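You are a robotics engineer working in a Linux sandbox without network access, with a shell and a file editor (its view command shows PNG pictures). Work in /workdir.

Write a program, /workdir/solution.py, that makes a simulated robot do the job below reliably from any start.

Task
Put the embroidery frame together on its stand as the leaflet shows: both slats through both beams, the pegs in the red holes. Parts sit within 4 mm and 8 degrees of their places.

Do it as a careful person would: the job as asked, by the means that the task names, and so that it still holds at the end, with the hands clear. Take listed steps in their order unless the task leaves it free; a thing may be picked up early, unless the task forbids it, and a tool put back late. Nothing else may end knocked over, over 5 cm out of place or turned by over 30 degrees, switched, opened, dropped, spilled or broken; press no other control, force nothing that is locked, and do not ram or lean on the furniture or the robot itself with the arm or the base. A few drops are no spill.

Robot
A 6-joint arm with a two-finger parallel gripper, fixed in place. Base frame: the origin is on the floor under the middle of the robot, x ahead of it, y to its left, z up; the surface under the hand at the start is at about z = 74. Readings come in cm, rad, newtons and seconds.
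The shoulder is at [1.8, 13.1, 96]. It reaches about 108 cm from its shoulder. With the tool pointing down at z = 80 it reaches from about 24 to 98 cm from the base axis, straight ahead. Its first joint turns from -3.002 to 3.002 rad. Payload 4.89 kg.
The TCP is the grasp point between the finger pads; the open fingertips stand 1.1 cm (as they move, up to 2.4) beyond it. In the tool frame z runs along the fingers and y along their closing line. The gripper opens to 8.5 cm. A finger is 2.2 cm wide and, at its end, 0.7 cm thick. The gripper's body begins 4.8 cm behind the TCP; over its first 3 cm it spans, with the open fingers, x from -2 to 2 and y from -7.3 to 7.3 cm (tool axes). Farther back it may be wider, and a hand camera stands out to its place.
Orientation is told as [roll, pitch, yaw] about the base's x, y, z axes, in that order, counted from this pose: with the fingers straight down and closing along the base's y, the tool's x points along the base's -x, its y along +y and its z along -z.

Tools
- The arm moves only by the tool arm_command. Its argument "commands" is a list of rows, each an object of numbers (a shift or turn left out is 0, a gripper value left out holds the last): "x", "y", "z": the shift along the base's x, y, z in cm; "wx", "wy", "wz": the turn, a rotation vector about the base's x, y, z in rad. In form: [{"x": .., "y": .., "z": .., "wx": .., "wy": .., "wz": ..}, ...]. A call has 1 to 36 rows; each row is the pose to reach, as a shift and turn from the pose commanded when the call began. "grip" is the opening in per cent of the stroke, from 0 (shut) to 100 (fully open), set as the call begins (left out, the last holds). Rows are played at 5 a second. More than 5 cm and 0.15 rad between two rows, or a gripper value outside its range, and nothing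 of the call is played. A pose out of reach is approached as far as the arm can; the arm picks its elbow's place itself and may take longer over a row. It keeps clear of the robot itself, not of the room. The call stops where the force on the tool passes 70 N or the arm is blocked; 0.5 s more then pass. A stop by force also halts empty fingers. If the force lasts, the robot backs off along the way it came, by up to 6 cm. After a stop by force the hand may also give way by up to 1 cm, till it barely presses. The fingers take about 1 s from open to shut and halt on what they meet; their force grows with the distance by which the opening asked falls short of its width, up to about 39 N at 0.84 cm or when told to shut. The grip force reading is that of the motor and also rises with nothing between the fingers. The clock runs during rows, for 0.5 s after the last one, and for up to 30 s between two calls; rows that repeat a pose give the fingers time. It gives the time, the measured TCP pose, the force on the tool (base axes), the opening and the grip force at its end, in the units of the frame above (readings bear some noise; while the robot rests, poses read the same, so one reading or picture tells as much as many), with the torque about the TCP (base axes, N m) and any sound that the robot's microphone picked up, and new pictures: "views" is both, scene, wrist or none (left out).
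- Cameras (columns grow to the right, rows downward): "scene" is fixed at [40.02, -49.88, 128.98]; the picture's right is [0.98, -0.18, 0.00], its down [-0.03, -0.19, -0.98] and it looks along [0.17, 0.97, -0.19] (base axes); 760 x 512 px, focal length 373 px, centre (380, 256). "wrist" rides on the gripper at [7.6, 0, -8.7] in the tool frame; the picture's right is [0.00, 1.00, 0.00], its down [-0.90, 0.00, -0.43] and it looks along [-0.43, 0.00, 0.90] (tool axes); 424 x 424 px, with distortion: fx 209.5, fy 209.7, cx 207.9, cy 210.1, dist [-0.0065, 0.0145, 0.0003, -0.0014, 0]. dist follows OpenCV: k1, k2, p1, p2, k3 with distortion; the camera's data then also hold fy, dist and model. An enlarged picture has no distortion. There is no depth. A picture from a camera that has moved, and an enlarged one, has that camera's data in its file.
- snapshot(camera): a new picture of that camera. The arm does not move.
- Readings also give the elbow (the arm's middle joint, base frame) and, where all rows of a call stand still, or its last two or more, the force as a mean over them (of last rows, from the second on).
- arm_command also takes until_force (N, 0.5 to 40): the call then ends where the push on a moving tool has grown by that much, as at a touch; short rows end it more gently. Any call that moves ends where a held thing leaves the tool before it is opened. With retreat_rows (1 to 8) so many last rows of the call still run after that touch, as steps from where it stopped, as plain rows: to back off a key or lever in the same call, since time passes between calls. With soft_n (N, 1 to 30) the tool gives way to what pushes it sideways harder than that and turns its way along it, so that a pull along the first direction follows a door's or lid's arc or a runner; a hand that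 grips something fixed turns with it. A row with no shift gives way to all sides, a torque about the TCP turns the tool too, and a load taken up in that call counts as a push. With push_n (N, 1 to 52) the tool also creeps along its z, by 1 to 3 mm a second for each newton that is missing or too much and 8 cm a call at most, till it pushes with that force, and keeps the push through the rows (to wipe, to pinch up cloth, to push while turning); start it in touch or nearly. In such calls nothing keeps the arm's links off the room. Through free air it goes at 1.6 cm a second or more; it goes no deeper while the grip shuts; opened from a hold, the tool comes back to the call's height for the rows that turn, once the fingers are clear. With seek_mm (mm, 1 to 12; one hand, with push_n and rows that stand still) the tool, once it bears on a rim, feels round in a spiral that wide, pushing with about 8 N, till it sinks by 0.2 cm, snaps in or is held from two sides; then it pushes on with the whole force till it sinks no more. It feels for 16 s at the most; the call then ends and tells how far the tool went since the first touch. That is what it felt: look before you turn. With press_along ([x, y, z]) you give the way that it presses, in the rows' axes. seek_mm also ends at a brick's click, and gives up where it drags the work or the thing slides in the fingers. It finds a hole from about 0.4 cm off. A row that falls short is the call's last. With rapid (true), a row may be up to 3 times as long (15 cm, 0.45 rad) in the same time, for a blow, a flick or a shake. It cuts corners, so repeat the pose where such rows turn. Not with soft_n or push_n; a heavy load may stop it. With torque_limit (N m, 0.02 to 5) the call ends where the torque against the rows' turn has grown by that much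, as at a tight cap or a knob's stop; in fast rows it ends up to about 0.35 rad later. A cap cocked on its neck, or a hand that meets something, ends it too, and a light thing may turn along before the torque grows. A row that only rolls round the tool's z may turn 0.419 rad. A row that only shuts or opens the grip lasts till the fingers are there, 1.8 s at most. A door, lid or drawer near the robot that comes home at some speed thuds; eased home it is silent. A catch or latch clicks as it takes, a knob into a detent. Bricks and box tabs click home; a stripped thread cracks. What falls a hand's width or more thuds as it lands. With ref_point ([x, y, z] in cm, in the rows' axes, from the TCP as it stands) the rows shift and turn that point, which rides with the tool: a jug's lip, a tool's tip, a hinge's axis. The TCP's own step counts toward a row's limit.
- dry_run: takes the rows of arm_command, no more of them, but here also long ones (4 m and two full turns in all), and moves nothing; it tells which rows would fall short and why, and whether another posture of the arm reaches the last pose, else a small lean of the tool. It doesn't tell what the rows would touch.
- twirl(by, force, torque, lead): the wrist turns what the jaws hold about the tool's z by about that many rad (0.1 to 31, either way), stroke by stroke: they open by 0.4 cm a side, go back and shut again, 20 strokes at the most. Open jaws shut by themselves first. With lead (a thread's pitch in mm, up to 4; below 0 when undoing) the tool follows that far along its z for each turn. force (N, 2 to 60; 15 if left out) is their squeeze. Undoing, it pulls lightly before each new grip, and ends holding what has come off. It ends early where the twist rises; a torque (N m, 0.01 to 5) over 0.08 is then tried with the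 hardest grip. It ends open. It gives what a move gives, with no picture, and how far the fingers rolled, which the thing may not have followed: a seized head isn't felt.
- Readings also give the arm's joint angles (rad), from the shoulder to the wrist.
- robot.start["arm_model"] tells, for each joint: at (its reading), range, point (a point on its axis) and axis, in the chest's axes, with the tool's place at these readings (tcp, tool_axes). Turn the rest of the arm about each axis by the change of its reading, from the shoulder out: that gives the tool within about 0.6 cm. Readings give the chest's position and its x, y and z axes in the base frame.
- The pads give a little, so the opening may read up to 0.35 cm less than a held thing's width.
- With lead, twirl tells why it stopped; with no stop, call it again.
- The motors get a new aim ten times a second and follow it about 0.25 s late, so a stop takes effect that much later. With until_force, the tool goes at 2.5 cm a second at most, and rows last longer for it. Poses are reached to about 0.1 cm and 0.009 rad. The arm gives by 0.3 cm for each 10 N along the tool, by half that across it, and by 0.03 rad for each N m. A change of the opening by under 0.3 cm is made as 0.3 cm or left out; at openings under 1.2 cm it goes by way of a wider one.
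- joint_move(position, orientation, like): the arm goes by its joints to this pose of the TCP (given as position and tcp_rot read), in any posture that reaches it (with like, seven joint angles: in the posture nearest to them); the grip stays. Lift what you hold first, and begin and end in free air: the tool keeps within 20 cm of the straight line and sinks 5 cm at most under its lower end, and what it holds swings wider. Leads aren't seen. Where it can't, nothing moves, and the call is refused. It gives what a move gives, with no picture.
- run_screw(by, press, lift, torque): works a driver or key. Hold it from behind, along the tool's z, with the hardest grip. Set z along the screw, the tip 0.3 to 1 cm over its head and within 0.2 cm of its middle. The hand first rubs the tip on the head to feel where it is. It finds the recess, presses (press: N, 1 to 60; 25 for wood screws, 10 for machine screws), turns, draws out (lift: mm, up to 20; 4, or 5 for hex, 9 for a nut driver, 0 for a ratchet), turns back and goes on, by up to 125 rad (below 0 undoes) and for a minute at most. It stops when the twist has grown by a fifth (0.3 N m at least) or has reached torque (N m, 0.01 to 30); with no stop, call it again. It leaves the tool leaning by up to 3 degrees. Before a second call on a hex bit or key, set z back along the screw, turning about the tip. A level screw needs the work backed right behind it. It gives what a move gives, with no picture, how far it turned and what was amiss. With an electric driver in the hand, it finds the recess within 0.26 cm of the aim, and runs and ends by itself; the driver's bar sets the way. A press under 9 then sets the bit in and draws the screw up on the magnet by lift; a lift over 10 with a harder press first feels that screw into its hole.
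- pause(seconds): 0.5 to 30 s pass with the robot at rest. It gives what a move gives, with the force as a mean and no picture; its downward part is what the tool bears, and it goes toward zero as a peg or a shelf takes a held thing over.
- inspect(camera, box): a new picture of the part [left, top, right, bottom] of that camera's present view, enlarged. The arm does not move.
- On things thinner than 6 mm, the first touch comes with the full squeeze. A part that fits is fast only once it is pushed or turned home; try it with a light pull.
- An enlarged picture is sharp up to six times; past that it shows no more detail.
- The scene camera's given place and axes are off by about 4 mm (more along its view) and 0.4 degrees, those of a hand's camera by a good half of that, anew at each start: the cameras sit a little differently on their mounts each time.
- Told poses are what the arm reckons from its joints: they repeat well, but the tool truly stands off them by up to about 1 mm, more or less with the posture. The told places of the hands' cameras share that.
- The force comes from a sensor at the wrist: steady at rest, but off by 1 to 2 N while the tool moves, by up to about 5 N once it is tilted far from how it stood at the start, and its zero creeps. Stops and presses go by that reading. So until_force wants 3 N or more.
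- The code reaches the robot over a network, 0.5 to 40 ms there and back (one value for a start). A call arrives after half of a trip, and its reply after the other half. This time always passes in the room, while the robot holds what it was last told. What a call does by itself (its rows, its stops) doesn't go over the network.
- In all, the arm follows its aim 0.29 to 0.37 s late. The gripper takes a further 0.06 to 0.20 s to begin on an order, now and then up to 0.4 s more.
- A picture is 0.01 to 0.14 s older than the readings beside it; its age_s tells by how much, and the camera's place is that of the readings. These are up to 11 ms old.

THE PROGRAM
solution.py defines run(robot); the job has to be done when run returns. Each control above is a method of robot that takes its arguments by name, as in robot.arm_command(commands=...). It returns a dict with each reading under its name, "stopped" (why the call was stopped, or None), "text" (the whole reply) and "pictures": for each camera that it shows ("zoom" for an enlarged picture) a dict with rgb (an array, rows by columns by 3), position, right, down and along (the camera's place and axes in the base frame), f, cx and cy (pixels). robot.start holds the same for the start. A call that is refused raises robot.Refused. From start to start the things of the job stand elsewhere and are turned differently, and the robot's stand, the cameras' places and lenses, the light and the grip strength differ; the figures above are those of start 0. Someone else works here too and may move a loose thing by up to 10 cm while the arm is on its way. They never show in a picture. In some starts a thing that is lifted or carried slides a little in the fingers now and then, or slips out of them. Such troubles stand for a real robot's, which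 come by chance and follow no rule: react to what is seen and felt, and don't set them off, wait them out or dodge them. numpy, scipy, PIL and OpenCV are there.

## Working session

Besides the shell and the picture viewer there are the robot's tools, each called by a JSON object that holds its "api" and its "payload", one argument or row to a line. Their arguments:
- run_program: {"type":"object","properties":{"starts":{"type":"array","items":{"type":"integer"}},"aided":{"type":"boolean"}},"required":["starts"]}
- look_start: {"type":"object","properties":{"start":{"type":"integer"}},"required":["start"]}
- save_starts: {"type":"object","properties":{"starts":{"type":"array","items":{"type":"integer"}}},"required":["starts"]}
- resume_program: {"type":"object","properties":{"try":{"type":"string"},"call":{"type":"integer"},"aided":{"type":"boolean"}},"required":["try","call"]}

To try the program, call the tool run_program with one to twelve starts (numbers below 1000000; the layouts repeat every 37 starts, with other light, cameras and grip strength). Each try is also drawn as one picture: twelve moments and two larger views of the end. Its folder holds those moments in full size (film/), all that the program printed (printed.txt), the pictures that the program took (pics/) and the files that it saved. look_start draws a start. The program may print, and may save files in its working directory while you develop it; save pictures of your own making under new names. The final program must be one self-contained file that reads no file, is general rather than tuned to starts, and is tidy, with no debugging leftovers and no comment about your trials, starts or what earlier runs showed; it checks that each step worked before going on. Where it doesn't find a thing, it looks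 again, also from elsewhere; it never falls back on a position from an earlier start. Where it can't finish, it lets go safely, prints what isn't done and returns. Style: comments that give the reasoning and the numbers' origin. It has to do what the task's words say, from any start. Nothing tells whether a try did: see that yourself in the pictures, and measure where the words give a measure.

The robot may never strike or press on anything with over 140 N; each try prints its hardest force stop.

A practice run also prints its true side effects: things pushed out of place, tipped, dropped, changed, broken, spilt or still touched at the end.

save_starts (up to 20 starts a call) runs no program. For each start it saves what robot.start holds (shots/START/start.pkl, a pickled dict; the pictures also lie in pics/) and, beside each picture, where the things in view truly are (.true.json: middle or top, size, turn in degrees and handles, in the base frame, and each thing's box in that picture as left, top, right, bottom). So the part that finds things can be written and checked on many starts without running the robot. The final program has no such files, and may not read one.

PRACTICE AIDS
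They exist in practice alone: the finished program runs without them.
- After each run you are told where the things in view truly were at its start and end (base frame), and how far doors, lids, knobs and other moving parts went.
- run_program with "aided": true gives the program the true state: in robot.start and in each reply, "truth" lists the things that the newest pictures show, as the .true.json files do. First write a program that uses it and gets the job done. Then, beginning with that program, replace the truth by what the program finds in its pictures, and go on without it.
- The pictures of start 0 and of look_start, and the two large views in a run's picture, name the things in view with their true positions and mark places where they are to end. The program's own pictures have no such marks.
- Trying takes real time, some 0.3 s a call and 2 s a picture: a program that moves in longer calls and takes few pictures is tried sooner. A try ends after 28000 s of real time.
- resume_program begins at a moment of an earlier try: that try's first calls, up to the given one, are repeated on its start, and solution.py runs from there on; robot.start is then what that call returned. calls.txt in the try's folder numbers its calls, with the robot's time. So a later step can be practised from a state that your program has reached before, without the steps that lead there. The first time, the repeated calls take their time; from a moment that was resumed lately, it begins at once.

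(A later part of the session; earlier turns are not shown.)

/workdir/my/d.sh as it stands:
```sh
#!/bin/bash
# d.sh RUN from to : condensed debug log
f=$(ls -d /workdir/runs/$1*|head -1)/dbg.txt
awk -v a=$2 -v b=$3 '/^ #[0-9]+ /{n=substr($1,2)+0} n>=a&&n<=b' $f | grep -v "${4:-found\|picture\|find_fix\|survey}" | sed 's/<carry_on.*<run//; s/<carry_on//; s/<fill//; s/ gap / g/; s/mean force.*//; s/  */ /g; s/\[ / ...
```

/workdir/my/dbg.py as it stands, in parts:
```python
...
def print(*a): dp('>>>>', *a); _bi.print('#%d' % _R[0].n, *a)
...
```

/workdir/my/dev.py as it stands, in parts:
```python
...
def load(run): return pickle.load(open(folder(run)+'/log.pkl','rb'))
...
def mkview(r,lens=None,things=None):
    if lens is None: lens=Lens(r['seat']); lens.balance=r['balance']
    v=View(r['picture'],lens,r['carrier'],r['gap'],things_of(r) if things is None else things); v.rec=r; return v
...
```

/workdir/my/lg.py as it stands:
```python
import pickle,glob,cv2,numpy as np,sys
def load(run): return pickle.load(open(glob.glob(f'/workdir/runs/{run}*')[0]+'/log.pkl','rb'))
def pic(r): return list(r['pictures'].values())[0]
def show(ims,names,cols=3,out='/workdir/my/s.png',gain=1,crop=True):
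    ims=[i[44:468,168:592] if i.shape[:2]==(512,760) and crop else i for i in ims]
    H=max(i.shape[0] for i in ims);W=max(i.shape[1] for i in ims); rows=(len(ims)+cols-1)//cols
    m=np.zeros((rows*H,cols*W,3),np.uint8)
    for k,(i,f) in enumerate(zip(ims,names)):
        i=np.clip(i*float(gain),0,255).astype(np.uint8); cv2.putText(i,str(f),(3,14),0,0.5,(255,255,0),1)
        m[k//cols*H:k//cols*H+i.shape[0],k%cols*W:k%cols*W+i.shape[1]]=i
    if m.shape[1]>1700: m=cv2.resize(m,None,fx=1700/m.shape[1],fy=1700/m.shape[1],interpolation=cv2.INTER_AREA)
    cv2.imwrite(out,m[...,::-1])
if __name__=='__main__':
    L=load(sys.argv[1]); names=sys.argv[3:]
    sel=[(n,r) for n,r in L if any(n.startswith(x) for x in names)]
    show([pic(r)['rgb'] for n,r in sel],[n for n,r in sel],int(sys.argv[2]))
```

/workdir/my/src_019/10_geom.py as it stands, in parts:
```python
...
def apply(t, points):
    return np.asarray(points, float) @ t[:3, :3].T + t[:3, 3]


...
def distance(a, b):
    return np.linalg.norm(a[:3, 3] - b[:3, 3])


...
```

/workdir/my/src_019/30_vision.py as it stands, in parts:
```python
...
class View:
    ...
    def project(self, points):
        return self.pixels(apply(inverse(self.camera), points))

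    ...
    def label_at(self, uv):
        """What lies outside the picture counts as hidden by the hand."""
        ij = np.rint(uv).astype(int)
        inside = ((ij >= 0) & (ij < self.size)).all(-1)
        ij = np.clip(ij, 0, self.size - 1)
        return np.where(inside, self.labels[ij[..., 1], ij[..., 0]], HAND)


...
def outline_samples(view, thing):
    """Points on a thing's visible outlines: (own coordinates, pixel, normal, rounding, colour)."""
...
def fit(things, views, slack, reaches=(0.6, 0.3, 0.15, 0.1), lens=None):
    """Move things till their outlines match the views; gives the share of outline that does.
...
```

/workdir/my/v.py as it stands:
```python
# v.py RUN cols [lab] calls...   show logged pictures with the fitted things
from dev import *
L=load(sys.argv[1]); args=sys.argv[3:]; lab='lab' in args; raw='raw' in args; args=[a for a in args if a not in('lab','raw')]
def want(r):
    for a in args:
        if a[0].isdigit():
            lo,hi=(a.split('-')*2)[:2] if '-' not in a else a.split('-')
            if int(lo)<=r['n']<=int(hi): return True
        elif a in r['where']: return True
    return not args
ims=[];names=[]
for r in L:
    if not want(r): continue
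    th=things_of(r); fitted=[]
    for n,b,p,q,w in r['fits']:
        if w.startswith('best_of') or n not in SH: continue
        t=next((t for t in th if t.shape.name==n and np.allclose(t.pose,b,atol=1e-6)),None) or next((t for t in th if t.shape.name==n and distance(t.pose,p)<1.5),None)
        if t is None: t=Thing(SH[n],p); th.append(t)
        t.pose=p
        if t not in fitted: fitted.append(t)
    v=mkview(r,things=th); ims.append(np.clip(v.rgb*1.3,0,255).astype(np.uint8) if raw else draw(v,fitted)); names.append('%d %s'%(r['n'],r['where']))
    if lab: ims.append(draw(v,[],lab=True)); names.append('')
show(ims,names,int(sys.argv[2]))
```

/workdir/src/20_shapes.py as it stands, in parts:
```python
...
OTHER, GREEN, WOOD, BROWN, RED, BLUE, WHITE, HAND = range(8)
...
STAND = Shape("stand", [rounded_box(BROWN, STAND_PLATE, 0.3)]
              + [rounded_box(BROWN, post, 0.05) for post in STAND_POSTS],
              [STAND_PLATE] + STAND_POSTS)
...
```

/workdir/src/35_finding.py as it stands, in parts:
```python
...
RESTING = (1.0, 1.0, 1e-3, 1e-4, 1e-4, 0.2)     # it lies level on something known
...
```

View /workdir/my/s.png

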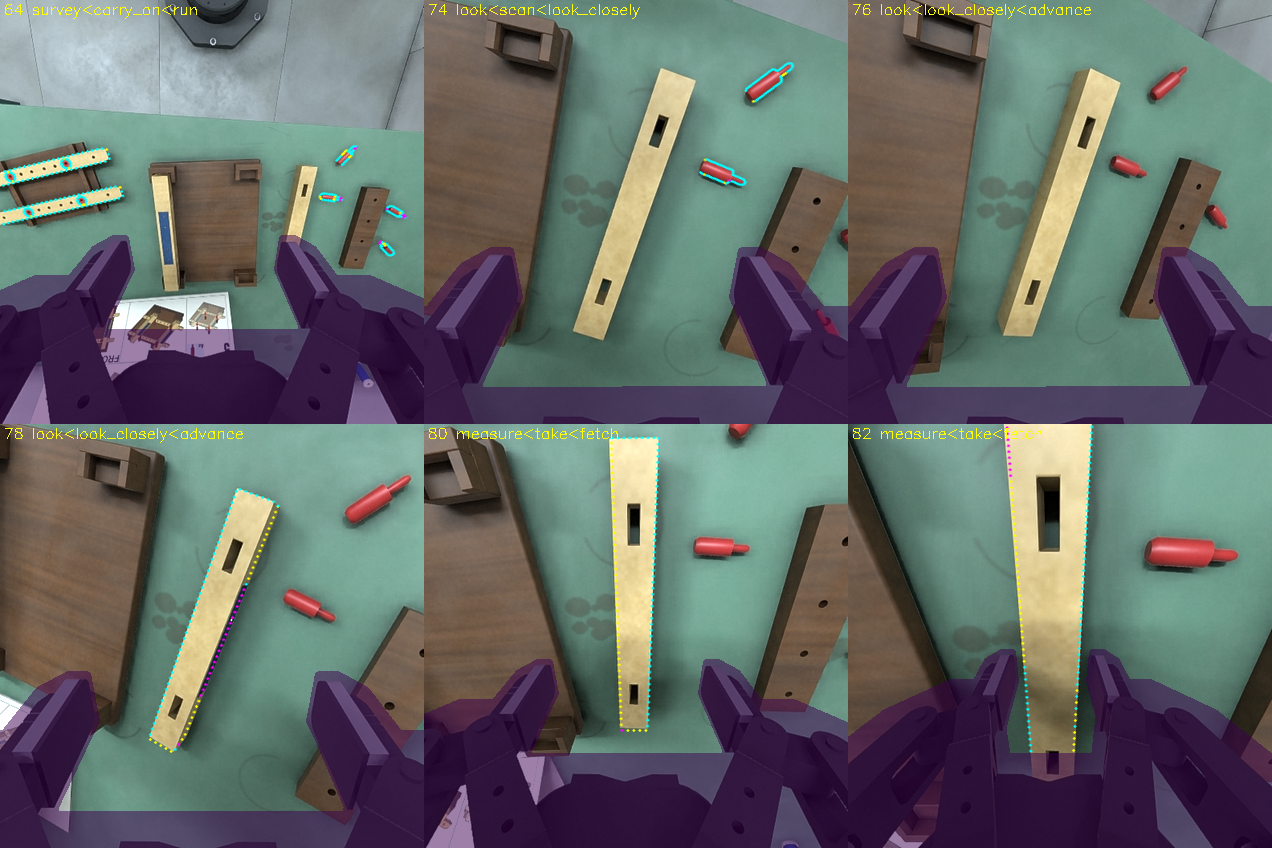

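```bash
cd /workdir; my/d.sh 020_start2 142 199 "picture\|find_fix\|survey\|review\|check_frame\|found peg\|found slat" 200;  cd my; python v.py 020_start2 4 raw 146-172
```

```text
 #147 t299 travel<look<scan r17 [42.12, 70.82, 94.73] g8.51 F[-1.3, -0.2, 0.8] 
 fit look_closely toppled beam q0.77 [42.66 71.61 75.63] y43.92 t[-0.14 -2.66] moved [0.26 -0.01 0 ] [0 0 0.2]
== take toppled beam at [42.66 71.61 75.63] y43.92 t[-0.14 -2.66] cost 1.3 along 0.0 fingers [-0.34 0 -0.94] g4.6 goal [13.75 83.64 76.8 ] y-64.26 t[0. 57.3]
 #149 t302 travel<take<fetch r5 [42.89, 72.0, 86.08] g8.51 F[-2.0, 0.9, 1.3] 
 fit measure toppled beam q0.99 [42.75 71.63 75.63] y44.10 t[-0.15 -2.66] moved [0.08 -0.04 0 ] [0. 0 0.18]
 #151 t306 take<fetch<advance r17 [43.0, 72.05, 78.5] g4.65 F[-1.4, 0.8, 1.6] 
 fit measure toppled beam q0.78 [42.78 71.72 75.63] y44.42 t[-0.17 -2.66] moved [0.08 0.04 0 ] [0. 0 0.32]
 #153 t308 close_on<take<fetch r2 [42.99, 72.04, 78.53] g3.25 F[-2.0, 0.1, 3.1] 
 in hand off [0.08 0.05 0.01] [0.08 -0.28 0.61]
 #154 t313 rise<travel<lay_by r23 [43.02, 72.09, 89.02] g3.19 F[-1.8, 0.3, -0.4] 
 #155 t321 travel<lay_by<fetch r36 [12.35, 67.67, 103.07] g3.19 F[1.4, -0.9, -4.6] 
 #156 t324 travel<lay_by<fetch r9 [11.7, 82.21, 88.09] g3.19 F[1.8, -1.0, -4.6] 
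 #157 t328 bring<lay_by<fetch r19 [11.73, 82.28, 79.14] g3.19 F[1.5, -1.1, -4.2] 
 #158 t330 bring<lay_by<fetch r9 [11.66, 82.28, 78.22] g3.19 F[1.7, -1.2, -4.3] 
 #159 t332 release<lay_by<fetch r2 [11.68, 82.2, 78.19] g4.23 F[1.9, -1.5, -3.1] 
 #160 t334 lay_by<fetch<advance r9 [9.7, 79.93, 79.94] g4.23 F[1.7, -1.0, -3.3] 
 #161 t339 rise<travel<look r20 [9.69, 79.92, 89.38] g4.23 F[2.2, -1.2, -3.4] 
 #162 t346 travel<look<scan r31 [13.19, 77.62, 99.04] g8.51 F[-0.6, -0.5, 0.4] 
 #164 t347 travel<look<scan r3 [14.74, 80.18, 94.1] g8.51 F[-1.3, -0.6, -0.2] 
 #166 t349 travel<look<look_closely r5 [20.76, 79.56, 93.15] g8.51 F[-0.7, 0.6, 1.0] 
 #168 t352 travel<look<look_closely r10 [8.38, 80.74, 93.04] g8.51 F[-0.9, -1.0, -1.4] 
 fit look_closely toppled beam q0.81 [15.24 84.67 75.51] y115.21 t[-0.33 4.2 ] moved [0.04 -0.02 -0.05] [0.71 -0.41 0.12]
== take toppled beam at [15.24 84.67 75.51] y115.21 t[-0.33 4.2 ] cost 0.0 along 0.0 fingers [0. 0 -1.] g4.6 goal [13.75 83.64 76.8 ] y-64.26 t[0. 57.3]
 #170 t358 travel<take<fetch r26 [15.44, 84.79, 85.92] g8.51 F[-1.0, -0.6, 0.8] 
 fit measure toppled beam q0.64 [15.21 84.59 75.51] y115.23 t[-0.33 4.2 ] moved [-0.06 0.06 0 ] [0 0 0.02]
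 #172 t362 take<fetch<advance r17 [15.4, 84.7, 78.15] g4.59 F[-0.8, 0.2, 0.4] 
 fit measure toppled beam q0.33 [15.23 84.6 75.51] y115.18 t[-0.33 4.2 ] moved [0. -0.02 0 ] [0. 0 -0.05]
>>>> Looking again, for the toppled beam is not where it was.
 #174 t363 let_go r2 [15.4, 84.69, 78.16] g4.59 F[-0.6, -0.1, -0.3] 
 #175 t367 rise<let_go r17 [15.37, 84.66, 85.89] g4.59 F[-0.6, -0.6, 0.3] 
 #192 t400 travel<look<scan r20 [14.72, 80.11, 94.06] g8.51 F[-0.7, -0.4, 0.0] 
 fit look_closely toppled beam q0.99 [15.23 84.66 75.51] y115.21 t[-0.33 4.2 ] moved [0.05 -0.03 0 ] [0 0 0.03]
== take toppled beam at [15.23 84.66 75.51] y115.21 t[-0.33 4.2 ] cost 0.0 along 0.0 fingers [0. 0 -1.] g4.6 goal [13.75 83.64 76.8 ] y-64.26 t[0. 57.3]
 #194 t402 travel<take<fetch r7 [15.39, 84.72, 85.88] g8.51 F[-0.8, -0.4, 0.2] 
 fit measure toppled beam q0.75 [15.16 84.69 75.51] y114.81 t[-0.36 4.19] moved [0.06 0.05 0 ] [0 0 -0.4]
 #196 t406 take<fetch<advance r17 [15.34, 84.79, 78.16] g4.59 F[-0.7, -0.3, 0.0] 
 fit measure toppled beam q0.33 [15.1 84.66 75.52] y115.23 t[-0.33 4.2 ] moved [0. 0.07 0 ] [0 0 0.42]
>>>> Looking again, for the toppled beam is not where it was.
 #198 t408 let_go<run<run r2 [15.34, 84.78, 78.16] g4.59 F[-0.8, -0.1, -0.1] 
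 #199 t412 rise<let_go<run r17 [15.34, 84.76, 85.93] g4.59 F[-0.8, -0.4, -0.6] 
>>>> Not done; still to be fitted: beam, slat, slat, peg, peg, peg, peg.
```

View /workdir/my/s.png

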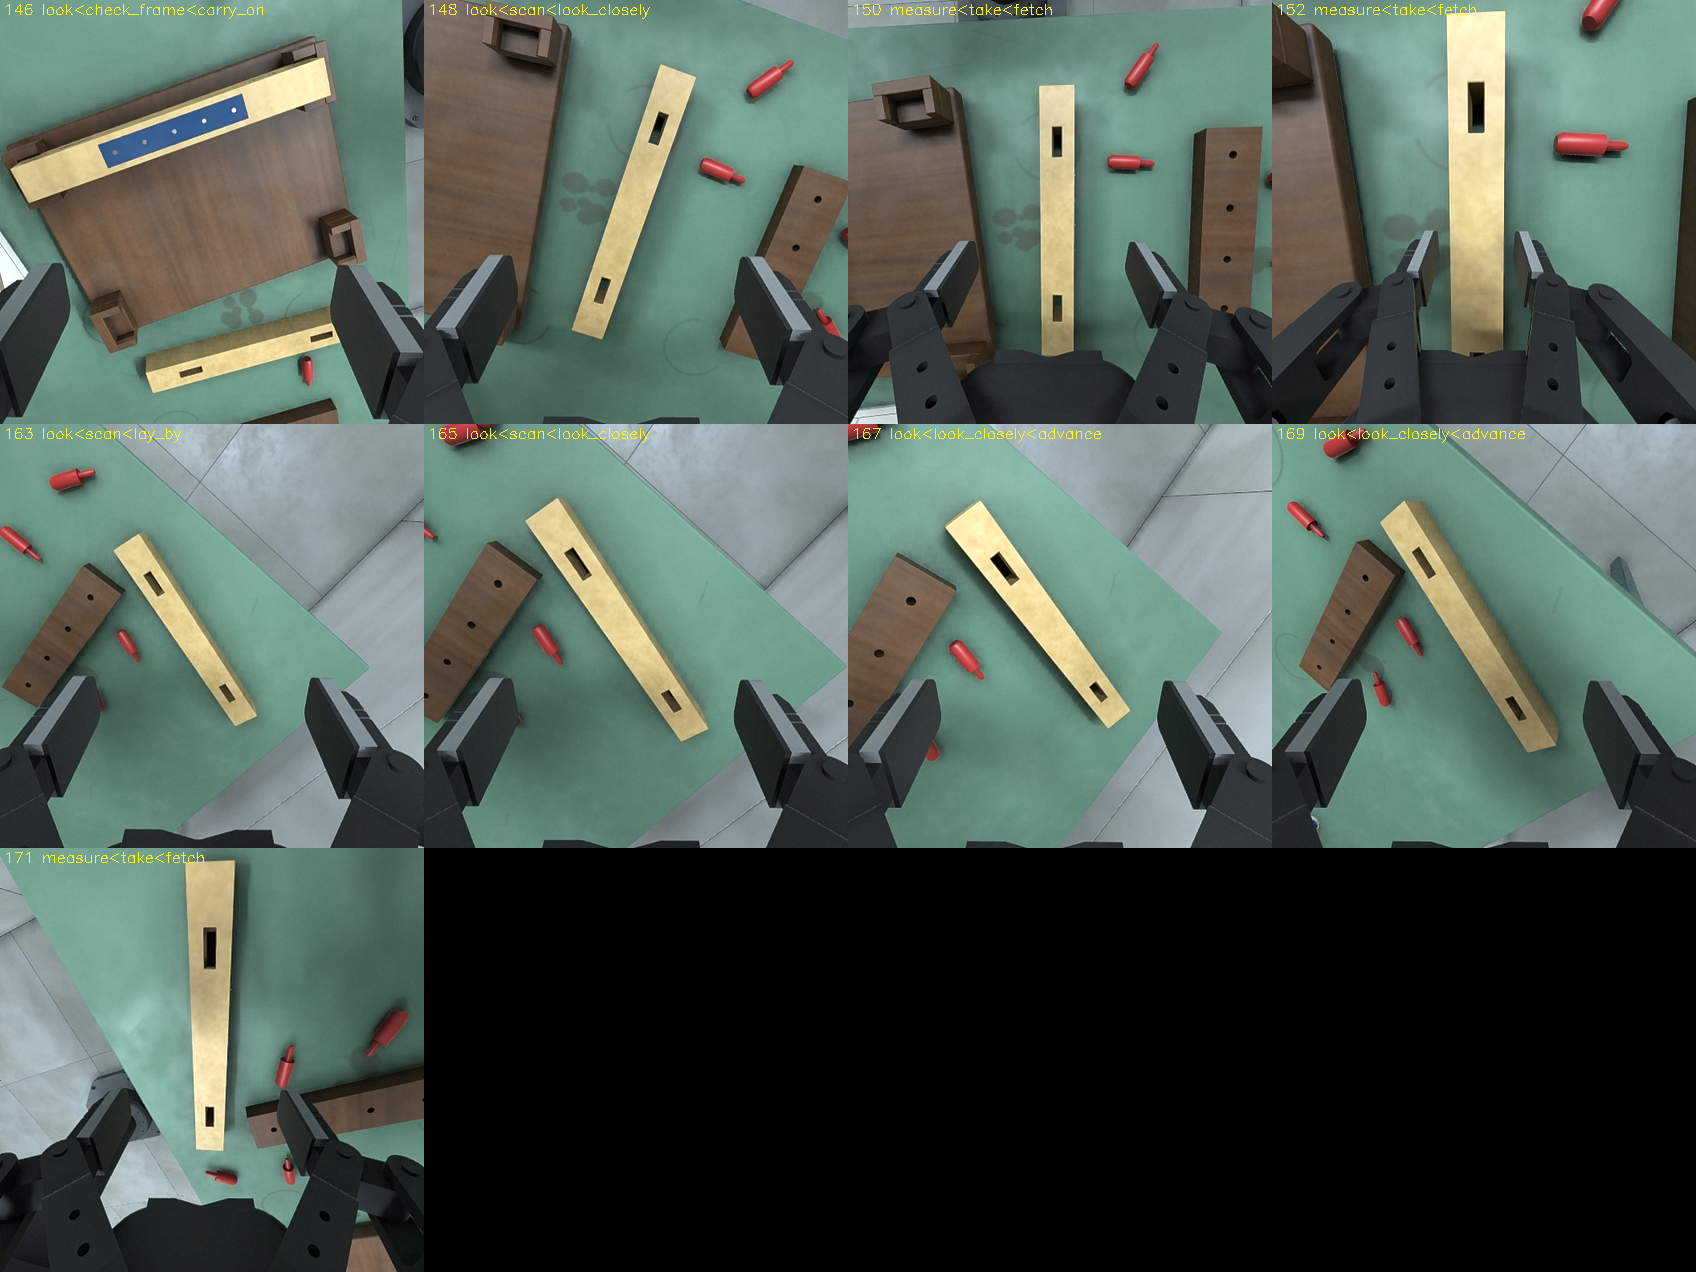

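```bash
cd /workdir/my; cat > t13.py <<'EOF'
from dev import *
import glob,os
for d in sorted(glob.glob('/workdir/runs/020_*')):
    run=os.path.basename(d); out=[]; last=None
    for r in load(run):
        w=r['where']
        if w.startswith('measure<gauge') :
            k=w.split('<')[2]
            if k not in('lay_beam','thread_slat','set_peg') or (last and last[0]==k and r['n']-last[1]<12): last=(k,r['n']); continue
            last=(k,r['n'])
            v=mkview(r); st=next(t for t in v.things if t.shape is STAND); p0=st.pose
            n=len(outline_samples(v,st)[0])
            q=fit([st],[v],RESTING,(0.6,0.3,0.15))
            out.append('%s%d n%d q%.2f d%.2f'%(k[0],r['n'],n,q,distance(p0,st.pose)))
    print(run,' | '.join(out))
EOF
python t13.py
```

```text
020_start10 l37 n31 q1.00 d0.16 | l59 n0 q0.00 d0.00 | t80 n0 q0.00 d0.00 | t92 n31 q0.92 d0.07 | t109 n0 q0.00 d0.00 | t120 n31 q0.92 d0.09 | s138 n0 q0.00 d0.00 | s159 n0 q0.00 d0.00 | s191 n0 q0.00 d0.00 | s248 n0 q0.00 d0.00
020_start11 l38 n28 q0.97 d0.36 | l60 n0 q0.00 d0.00 | t81 n0 q0.00 d0.00 | t98 n45 q0.98 d0.08 | t115 n0 q0.00 d0.00 | t127 n44 q0.92 d0.18 | s145 n0 q0.00 d0.00 | s165 n6 q0.00 d0.00 | s198 n0 q0.00 d0.00 | s230 n0 q0.00 d0.00
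020_start12 l36 n70 q0.67 d0.37 | l58 n47 q0.43 d0.28 | t92 n0 q0.00 d0.00 | t104 n33 q0.79 d0.05 | t121 n0 q0.00 d0.00 | t133 n35 q0.89 d0.11 | s152 n0 q0.00 d0.00 | s173 n0 q0.00 d0.00 | s205 n0 q0.00 d0.00 | s239 n0 q0.00 d0.00
020_start14 l36 n26 q1.00 d0.32 | l58 n6 q0.50 d0.03 | t79 n0 q0.00 d0.00 | t91 n32 q1.00 d0.13 | t108 n0 q0.00 d0.00 | t120 n31 q0.89 d0.16 | s138 n0 q0.00 d0.00 | s157 n0 q0.00 d0.00 | s192 n0 q0.00 d0.00 | s227 n0 q0.00 d0.00
020_start15 l35 n29 q0.00 d0.00 | l92 n27 q0.97 d0.18 | l114 n43 q0.29 d0.20 | t135 n0 q0.00 d0.00 | t150 n30 q0.92 d0.07 | t196 n0 q0.00 d0.00 | t213 n43 q0.97 d0.11
020_start17 l38 n70 q0.46 d0.40 | l60 n45 q0.38 d0.30 | t81 n0 q0.00 d0.00 | t93 n43 q0.72 d0.04 | t110 n0 q0.00 d0.00 | t122 n43 q0.73 d0.07 | s140 n0 q0.00 d0.00 | s159 n5 q0.00 d0.00 | s192 n0 q0.00 d0.00 | s224 n0 q0.00 d0.00
020_start18 l37 n30 q0.81 d0.38 | l59 n14 q0.67 d0.71 | t80 n0 q0.00 d0.00 | t92 n31 q0.92 d0.14 | t109 n0 q0.00 d0.00 | t121 n40 q0.98 d0.01 | s162 n0 q0.00 d0.00 | s182 n0 q0.00 d0.00 | s201 n0 q0.00 d0.00 | s234 n0 q0.00 d0.00
020_start2 l37 n63 q0.81 d0.33
020_start4 l35 n42 q0.95 d0.20 | l57 n6 q0.50 d0.05 | t78 n0 q0.00 d0.00 | t90 n37 q0.94 d0.10 | t107 n0 q0.00 d0.00 | t119 n30 q0.92 d0.08 | s137 n0 q0.00 d0.00 | s169 n0 q0.00 d0.00 | s206 n0 q0.00 d0.00 | s275 n0 q0.00 d0.00
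020_start5 l81 n66 q0.62 d0.07 | l103 n7 q0.08 d0.00 | t124 n0 q0.00 d0.00 | t136 n32 q0.85 d0.12 | t153 n0 q0.00 d0.00 | t165 n44 q0.66 d0.12 | s183 n0 q0.00 d0.00 | s202 n0 q0.00 d0.00 | s222 n0 q0.00 d0.00 | s280 n0 q0.00 d0.00
020_start7 l35 n59 q0.81 d0.33 | l57 n0 q0.00 d0.00 | t104 n0 q0.00 d0.00 | t116 n32 q0.91 d0.37 | t211 n0 q0.00 d0.00 | t228 n34 q1.00 d0.04 | s246 n0 q0.00 d0.00 | s278 n0 q0.00 d0.00 | s311 n0 q0.00 d0.00 | s330 n0 q0.00 d0.00
020_start9 l35 n67 q0.86 d0.24 | l57 n0 q0.00 d0.00 | t78 n0 q0.00 d0.00 | t90 n44 q0.74 d0.34 | t107 n0 q0.00 d0.00 | t119 n31 q0.98 d0.03 | s137 n0 q0.00 d0.00 | s157 n4 q0.08 d0.16 | s213 n0 q0.00 d0.00 | s251 n0 q0.00 d0.00
```

```bash
cd /workdir/my; cat > t13.py <<'EOF'
from dev import *
import glob,os
for d in sorted(glob.glob('/workdir/runs/020_*')):
    run=os.path.basename(d); out=[]; last=None
    for r in load(run):
        w=r['where']
        if w.startswith('measure<gauge') :
            k=w.split('<')[2]
            v=mkview(r); st=next(t for t in v.things if t.shape is STAND); p0=st.pose
            l=v.label_at(v.project(apply(st.pose,STAND.filling)))
            g=(l==GREEN).sum()/max((l!=HAND).sum(),1)
            if g>0.04: out.append('%s%d n%d g%.2f'%(k[0],r['n'],(l!=HAND).sum(),g))
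    print(run,' | '.join(out))
EOF
python t13.py; cd ..; my/d.sh 020_start5 28 56 "picture\|find_fix\|survey\|review\|check_frame" 200; my/d.sh 020_start9 163 175 "picture\|find_fix\|survey\|review\|check_frame" 200
```

```text
020_start10 
020_start11 e125 n895 g0.06
020_start12 
020_start14 e118 n811 g0.07
020_start15 l35 n3696 g0.24 | l40 n3737 g0.24 | l45 n3751 g0.24 | l50 n3746 g0.24 | l55 n3758 g0.24 | e148 n1012 g0.07 | e211 n910 g0.10
020_start17 
020_start18 
020_start2 
020_start4 
020_start5 
020_start7 
020_start9 
 fit measure beam q0.97 [40.46 71.3 75.55] y-132.53 t[0 0] moved [0. 0.03 0 ] [0. 0 -0.02]
 #29 t69 take<advance r17 [40.45, 71.3, 77.7] g4.08 F[-0.1, -0.4, 0.6] 
 fit measure beam q0.99 [40.42 71.33 75.55] y-132.55 t[0. 0] moved [0. -0.04 0 ] [0. 0 -0.01]
 #31 t71 close_on<take<advance r2 [40.45, 71.31, 77.71] g3.01 F[0.1, 0.0, 1.3] 
 in hand off [0.01 -0.03 -0.03] [0. -0.11 -0.16]
 #32 t74 rise<travel<lay_beam r23 [40.41, 71.3, 83.56] g0.00 F[-0.5, -0.5, -0.5] row 13: the held thing left the tool; the commanded pose is now the measured one
>>>> Looking again, for the beam slipped out of the fingers.
 #33 t75 let_go r2 [40.41, 71.3, 83.55] g4.00 F[-0.3, -0.4, -0.3] 
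 #34 t77 rise<let_go r6 [40.38, 71.28, 85.54] g4.00 F[-0.6, -0.3, 0.1] 
 found beam [43.42 66.54 75.55] y44.38 t[0. 0] q0.81; beam [40.76 71.22 75.55] y47.40 t[0. 0] q0.82; peg [36.33 74.17 74.7 ] y-72.52 t[0. 0] q0.60; peg [20.32 77.88 74.7 ] y-135.82 t[0. 0] q0.73; peg 
 found beam [43.34 66.49 75.55] y44.53 t[0 0] q0.82; beam [40.64 71.17 75.55] y47.59 t[0 0] q0.76; peg [22.19 79.73 74.7 ] y46.58 t[0 0] q0.64; peg [35.31 76.74 74.7 ] y108.88 t[0 0] q0.81; peg [48.65
 found beam [43.16 66.39 75.55] y44.52 t[0 0] q0.86; beam [40.54 71.11 75.55] y47.53 t[0. 0] q0.78; peg [22.15 79.58 74.7 ] y45.28 t[0 0] q0.80; peg [35.17 76.71 74.7 ] y106.47 t[0 0] q0.71; peg [55.0
 found beam [43.13 66.37 75.55] y44.54 t[0 0] q0.79; beam [40.45 71.05 75.55] y47.78 t[0 0] q0.55; slat [77.06 21.84 76.3 ] y-41.80 t[0. 0] q0.88; slat [82.41 27.85 76.3 ] y-41.70 t[0 0] q0.95; peg [5
 found slat [76.96 21.8 76.3 ] y-41.72 t[0. 0] q0.91; slat [82.32 27.84 76.3 ] y-41.70 t[0. 0] q0.91 | loose bppppbss
 #49 t107 travel<look<scan r17 [40.29, 70.5, 94.67] g8.51 F[-0.7, 0.0, -0.2] 
 found beam [43.25 66.43 75.56] y44.48 t[0.08 -3.12] q0.91; beam [40.52 71.16 75.55] y47.54 t[0. 0] q1.00; peg [22.1 79.78 74.7 ] y45.66 t[0 0] q0.97; peg [35.23 76.82 74.7 ] y106.53 t[0 0] q0.99; peg
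 fit look_closely beam q1.00 [40.52 71.16 75.55] y47.54 t[0. 0] moved [0 0 0.] [0 0 0]
== take beam at [40.52 71.16 75.55] y-132.46 t[0 0] cost 1.5 along 0.0 fingers [0. 0 -1.] g4.0 goal [64.47 49.36 79.55] y48.70 t[0 0]
 #51 t111 travel<take<advance r6 [40.51, 71.12, 85.62] g8.51 F[-0.2, -0.8, 0.8] 
 fit measure beam q0.97 [40.55 71.16 75.55] y-132.41 t[0 0] moved [-0.02 0.03 0 ] [0. 0 0.05]
 #53 t114 take<advance r17 [40.5, 71.11, 79.4] g4.03 F[-0.3, 0.0, 1.2] row 15: TOUCH
 #54 t116 take<advance r5 [40.48, 71.1, 79.4] g4.03 F[-0.6, -0.3, 0.5] row 2: TOUCH
>>>> Looking again, for the fingers met something above the beam.
 #55 t116 let_go r2 [40.5, 71.11, 79.41] g4.03 F[-0.2, -0.6, 0.3] 
 #56 t120 rise<let_go r14 [40.5, 71.12, 85.59] g4.03 F[0.0, -0.5, -0.5] 
 #163 t406 rise<travel<look r8 [49.68, 47.42, 86.04] g2.44 F[-1.9, 1.7, 1.4] 
 #168 t421 travel<look<scan r17 [50.64, 75.71, 89.59] g8.51 F[-1.1, -0.4, 0.7] 
 found peg [40.82 81.14 74.7 ] y76.88 t[0 0] q0.98; peg [52.15 78.32 74.7 ] y175.06 t[0. 0] q0.84 | loose pp
 fit look_closely peg q0.84 [52.14 78.32 74.7 ] y175.07 t[0. 0] moved [0. 0 0] [0. 0 0.01]
== take peg at [52.14 78.32 74.7 ] y175.07 t[0. 0] cost 0.8 along -1.5 fingers [-0.34 0 -0.94] g3.0 goal [37.47 64.76 74.7 ] y29.70 t[0. 0]
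 #170 t427 travel<take<fetch r14 [53.13, 78.24, 85.91] g8.51 F[-1.0, -0.3, -0.5] 
 fit measure peg q0.97 [52.19 78.37 74.7 ] y174.75 t[0. 0] moved [-0.04 -0.06 0 ] [0 0 -0.32]
 #172 t431 take<fetch<advance r20 [53.17, 78.24, 76.8] g3.04 F[-0.8, -1.0, 0.1] 
 fit measure peg q0.00 [52.19 78.37 74.7 ] y174.75 t[0. 0] moved [0. 0 0.] [0. 0 0.]
>>>> Looking again, for the peg is not where it was.
 #174 t433 let_go r2 [53.17, 78.24, 76.82] g3.04 F[-0.9, -0.8, 0.0] 
 #175 t437 rise<let_go r20 [53.19, 78.23, 85.86] g3.04 F[-1.0, 0.4, -0.8] 
```

```bash
cd /workdir; my/d.sh 020_start5 57 80 "picture\|find_fix\|travel<survey\|review\|check_frame" 150 | grep -i beam | cut -c1-140; cd my; python v.py 020_start5 3 50 52 72-78
```

```text
 found beam [43.33 66.48 75.55] y44.42 t[0 0] q0.84; peg [35.45 76.71 74.7 ] y107.48 t[0 0] q0.72; peg [22.42 79.96 74.7 ] y45.68 t[0 0] q0.
 found beam [43.21 66.5 75.55] y44.47 t[0. 0] q0.68; beam [46.99 76.66 75.55] y47.36 t[0 0] q0.73; peg [22.07 79.55 74.7 ] y43.89 t[0 0] q0.
 found beam [43.16 66.31 75.55] y44.34 t[0 0] q0.75; beam [46.91 76.58 75.38] y47.51 t[-0.42 -1.06] q0.64; slat [77.12 21.85 76.3 ] y-41.65 
 found beam [43.19 66.48 75.55] y44.52 t[0. 0] q0.99; beam [46.95 76.63 75.55] y47.49 t[0. 0] q0.74; peg [35.19 76.88 74.7 ] y106.82 t[0. 0]
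 fit look_closely beam q0.99 [43.19 66.48 75.55] y44.52 t[0. 0] moved [0. 0 0.] [0 0 0]
== take beam at [43.19 66.48 75.55] y-135.48 t[0 0] cost 1.5 along 6.0 fingers [0. 0 -1.] g4.6 goal [64.49 49.35 79.55] y48.74 t[0 0]
 fit measure beam q0.96 [43.23 66.54 75.55] y-135.54 t[0 0] moved [-0.08 -0.02 0 ] [0 0 -0.05]
 fit measure beam q0.90 [43.18 66.54 75.55] y-135.55 t[0. 0] moved [0.04 -0.04 0 ] [0. 0 -0.01]
 #78 t161 rise<travel<lay_beam r23 [38.98, 62.37, 88.18] g3.01 F[-0.2, -0.5, -1.7] 
 #79 t167 travel<lay_beam<advance r27 [68.42, 53.85, 88.16] g3.01 F[-0.4, -0.2, -1.7] 
 #80 t169 bring<lay_beam<advance r7 [68.41, 53.74, 85.19] g3.01 F[0.3, -0.4, -0.9] 
```

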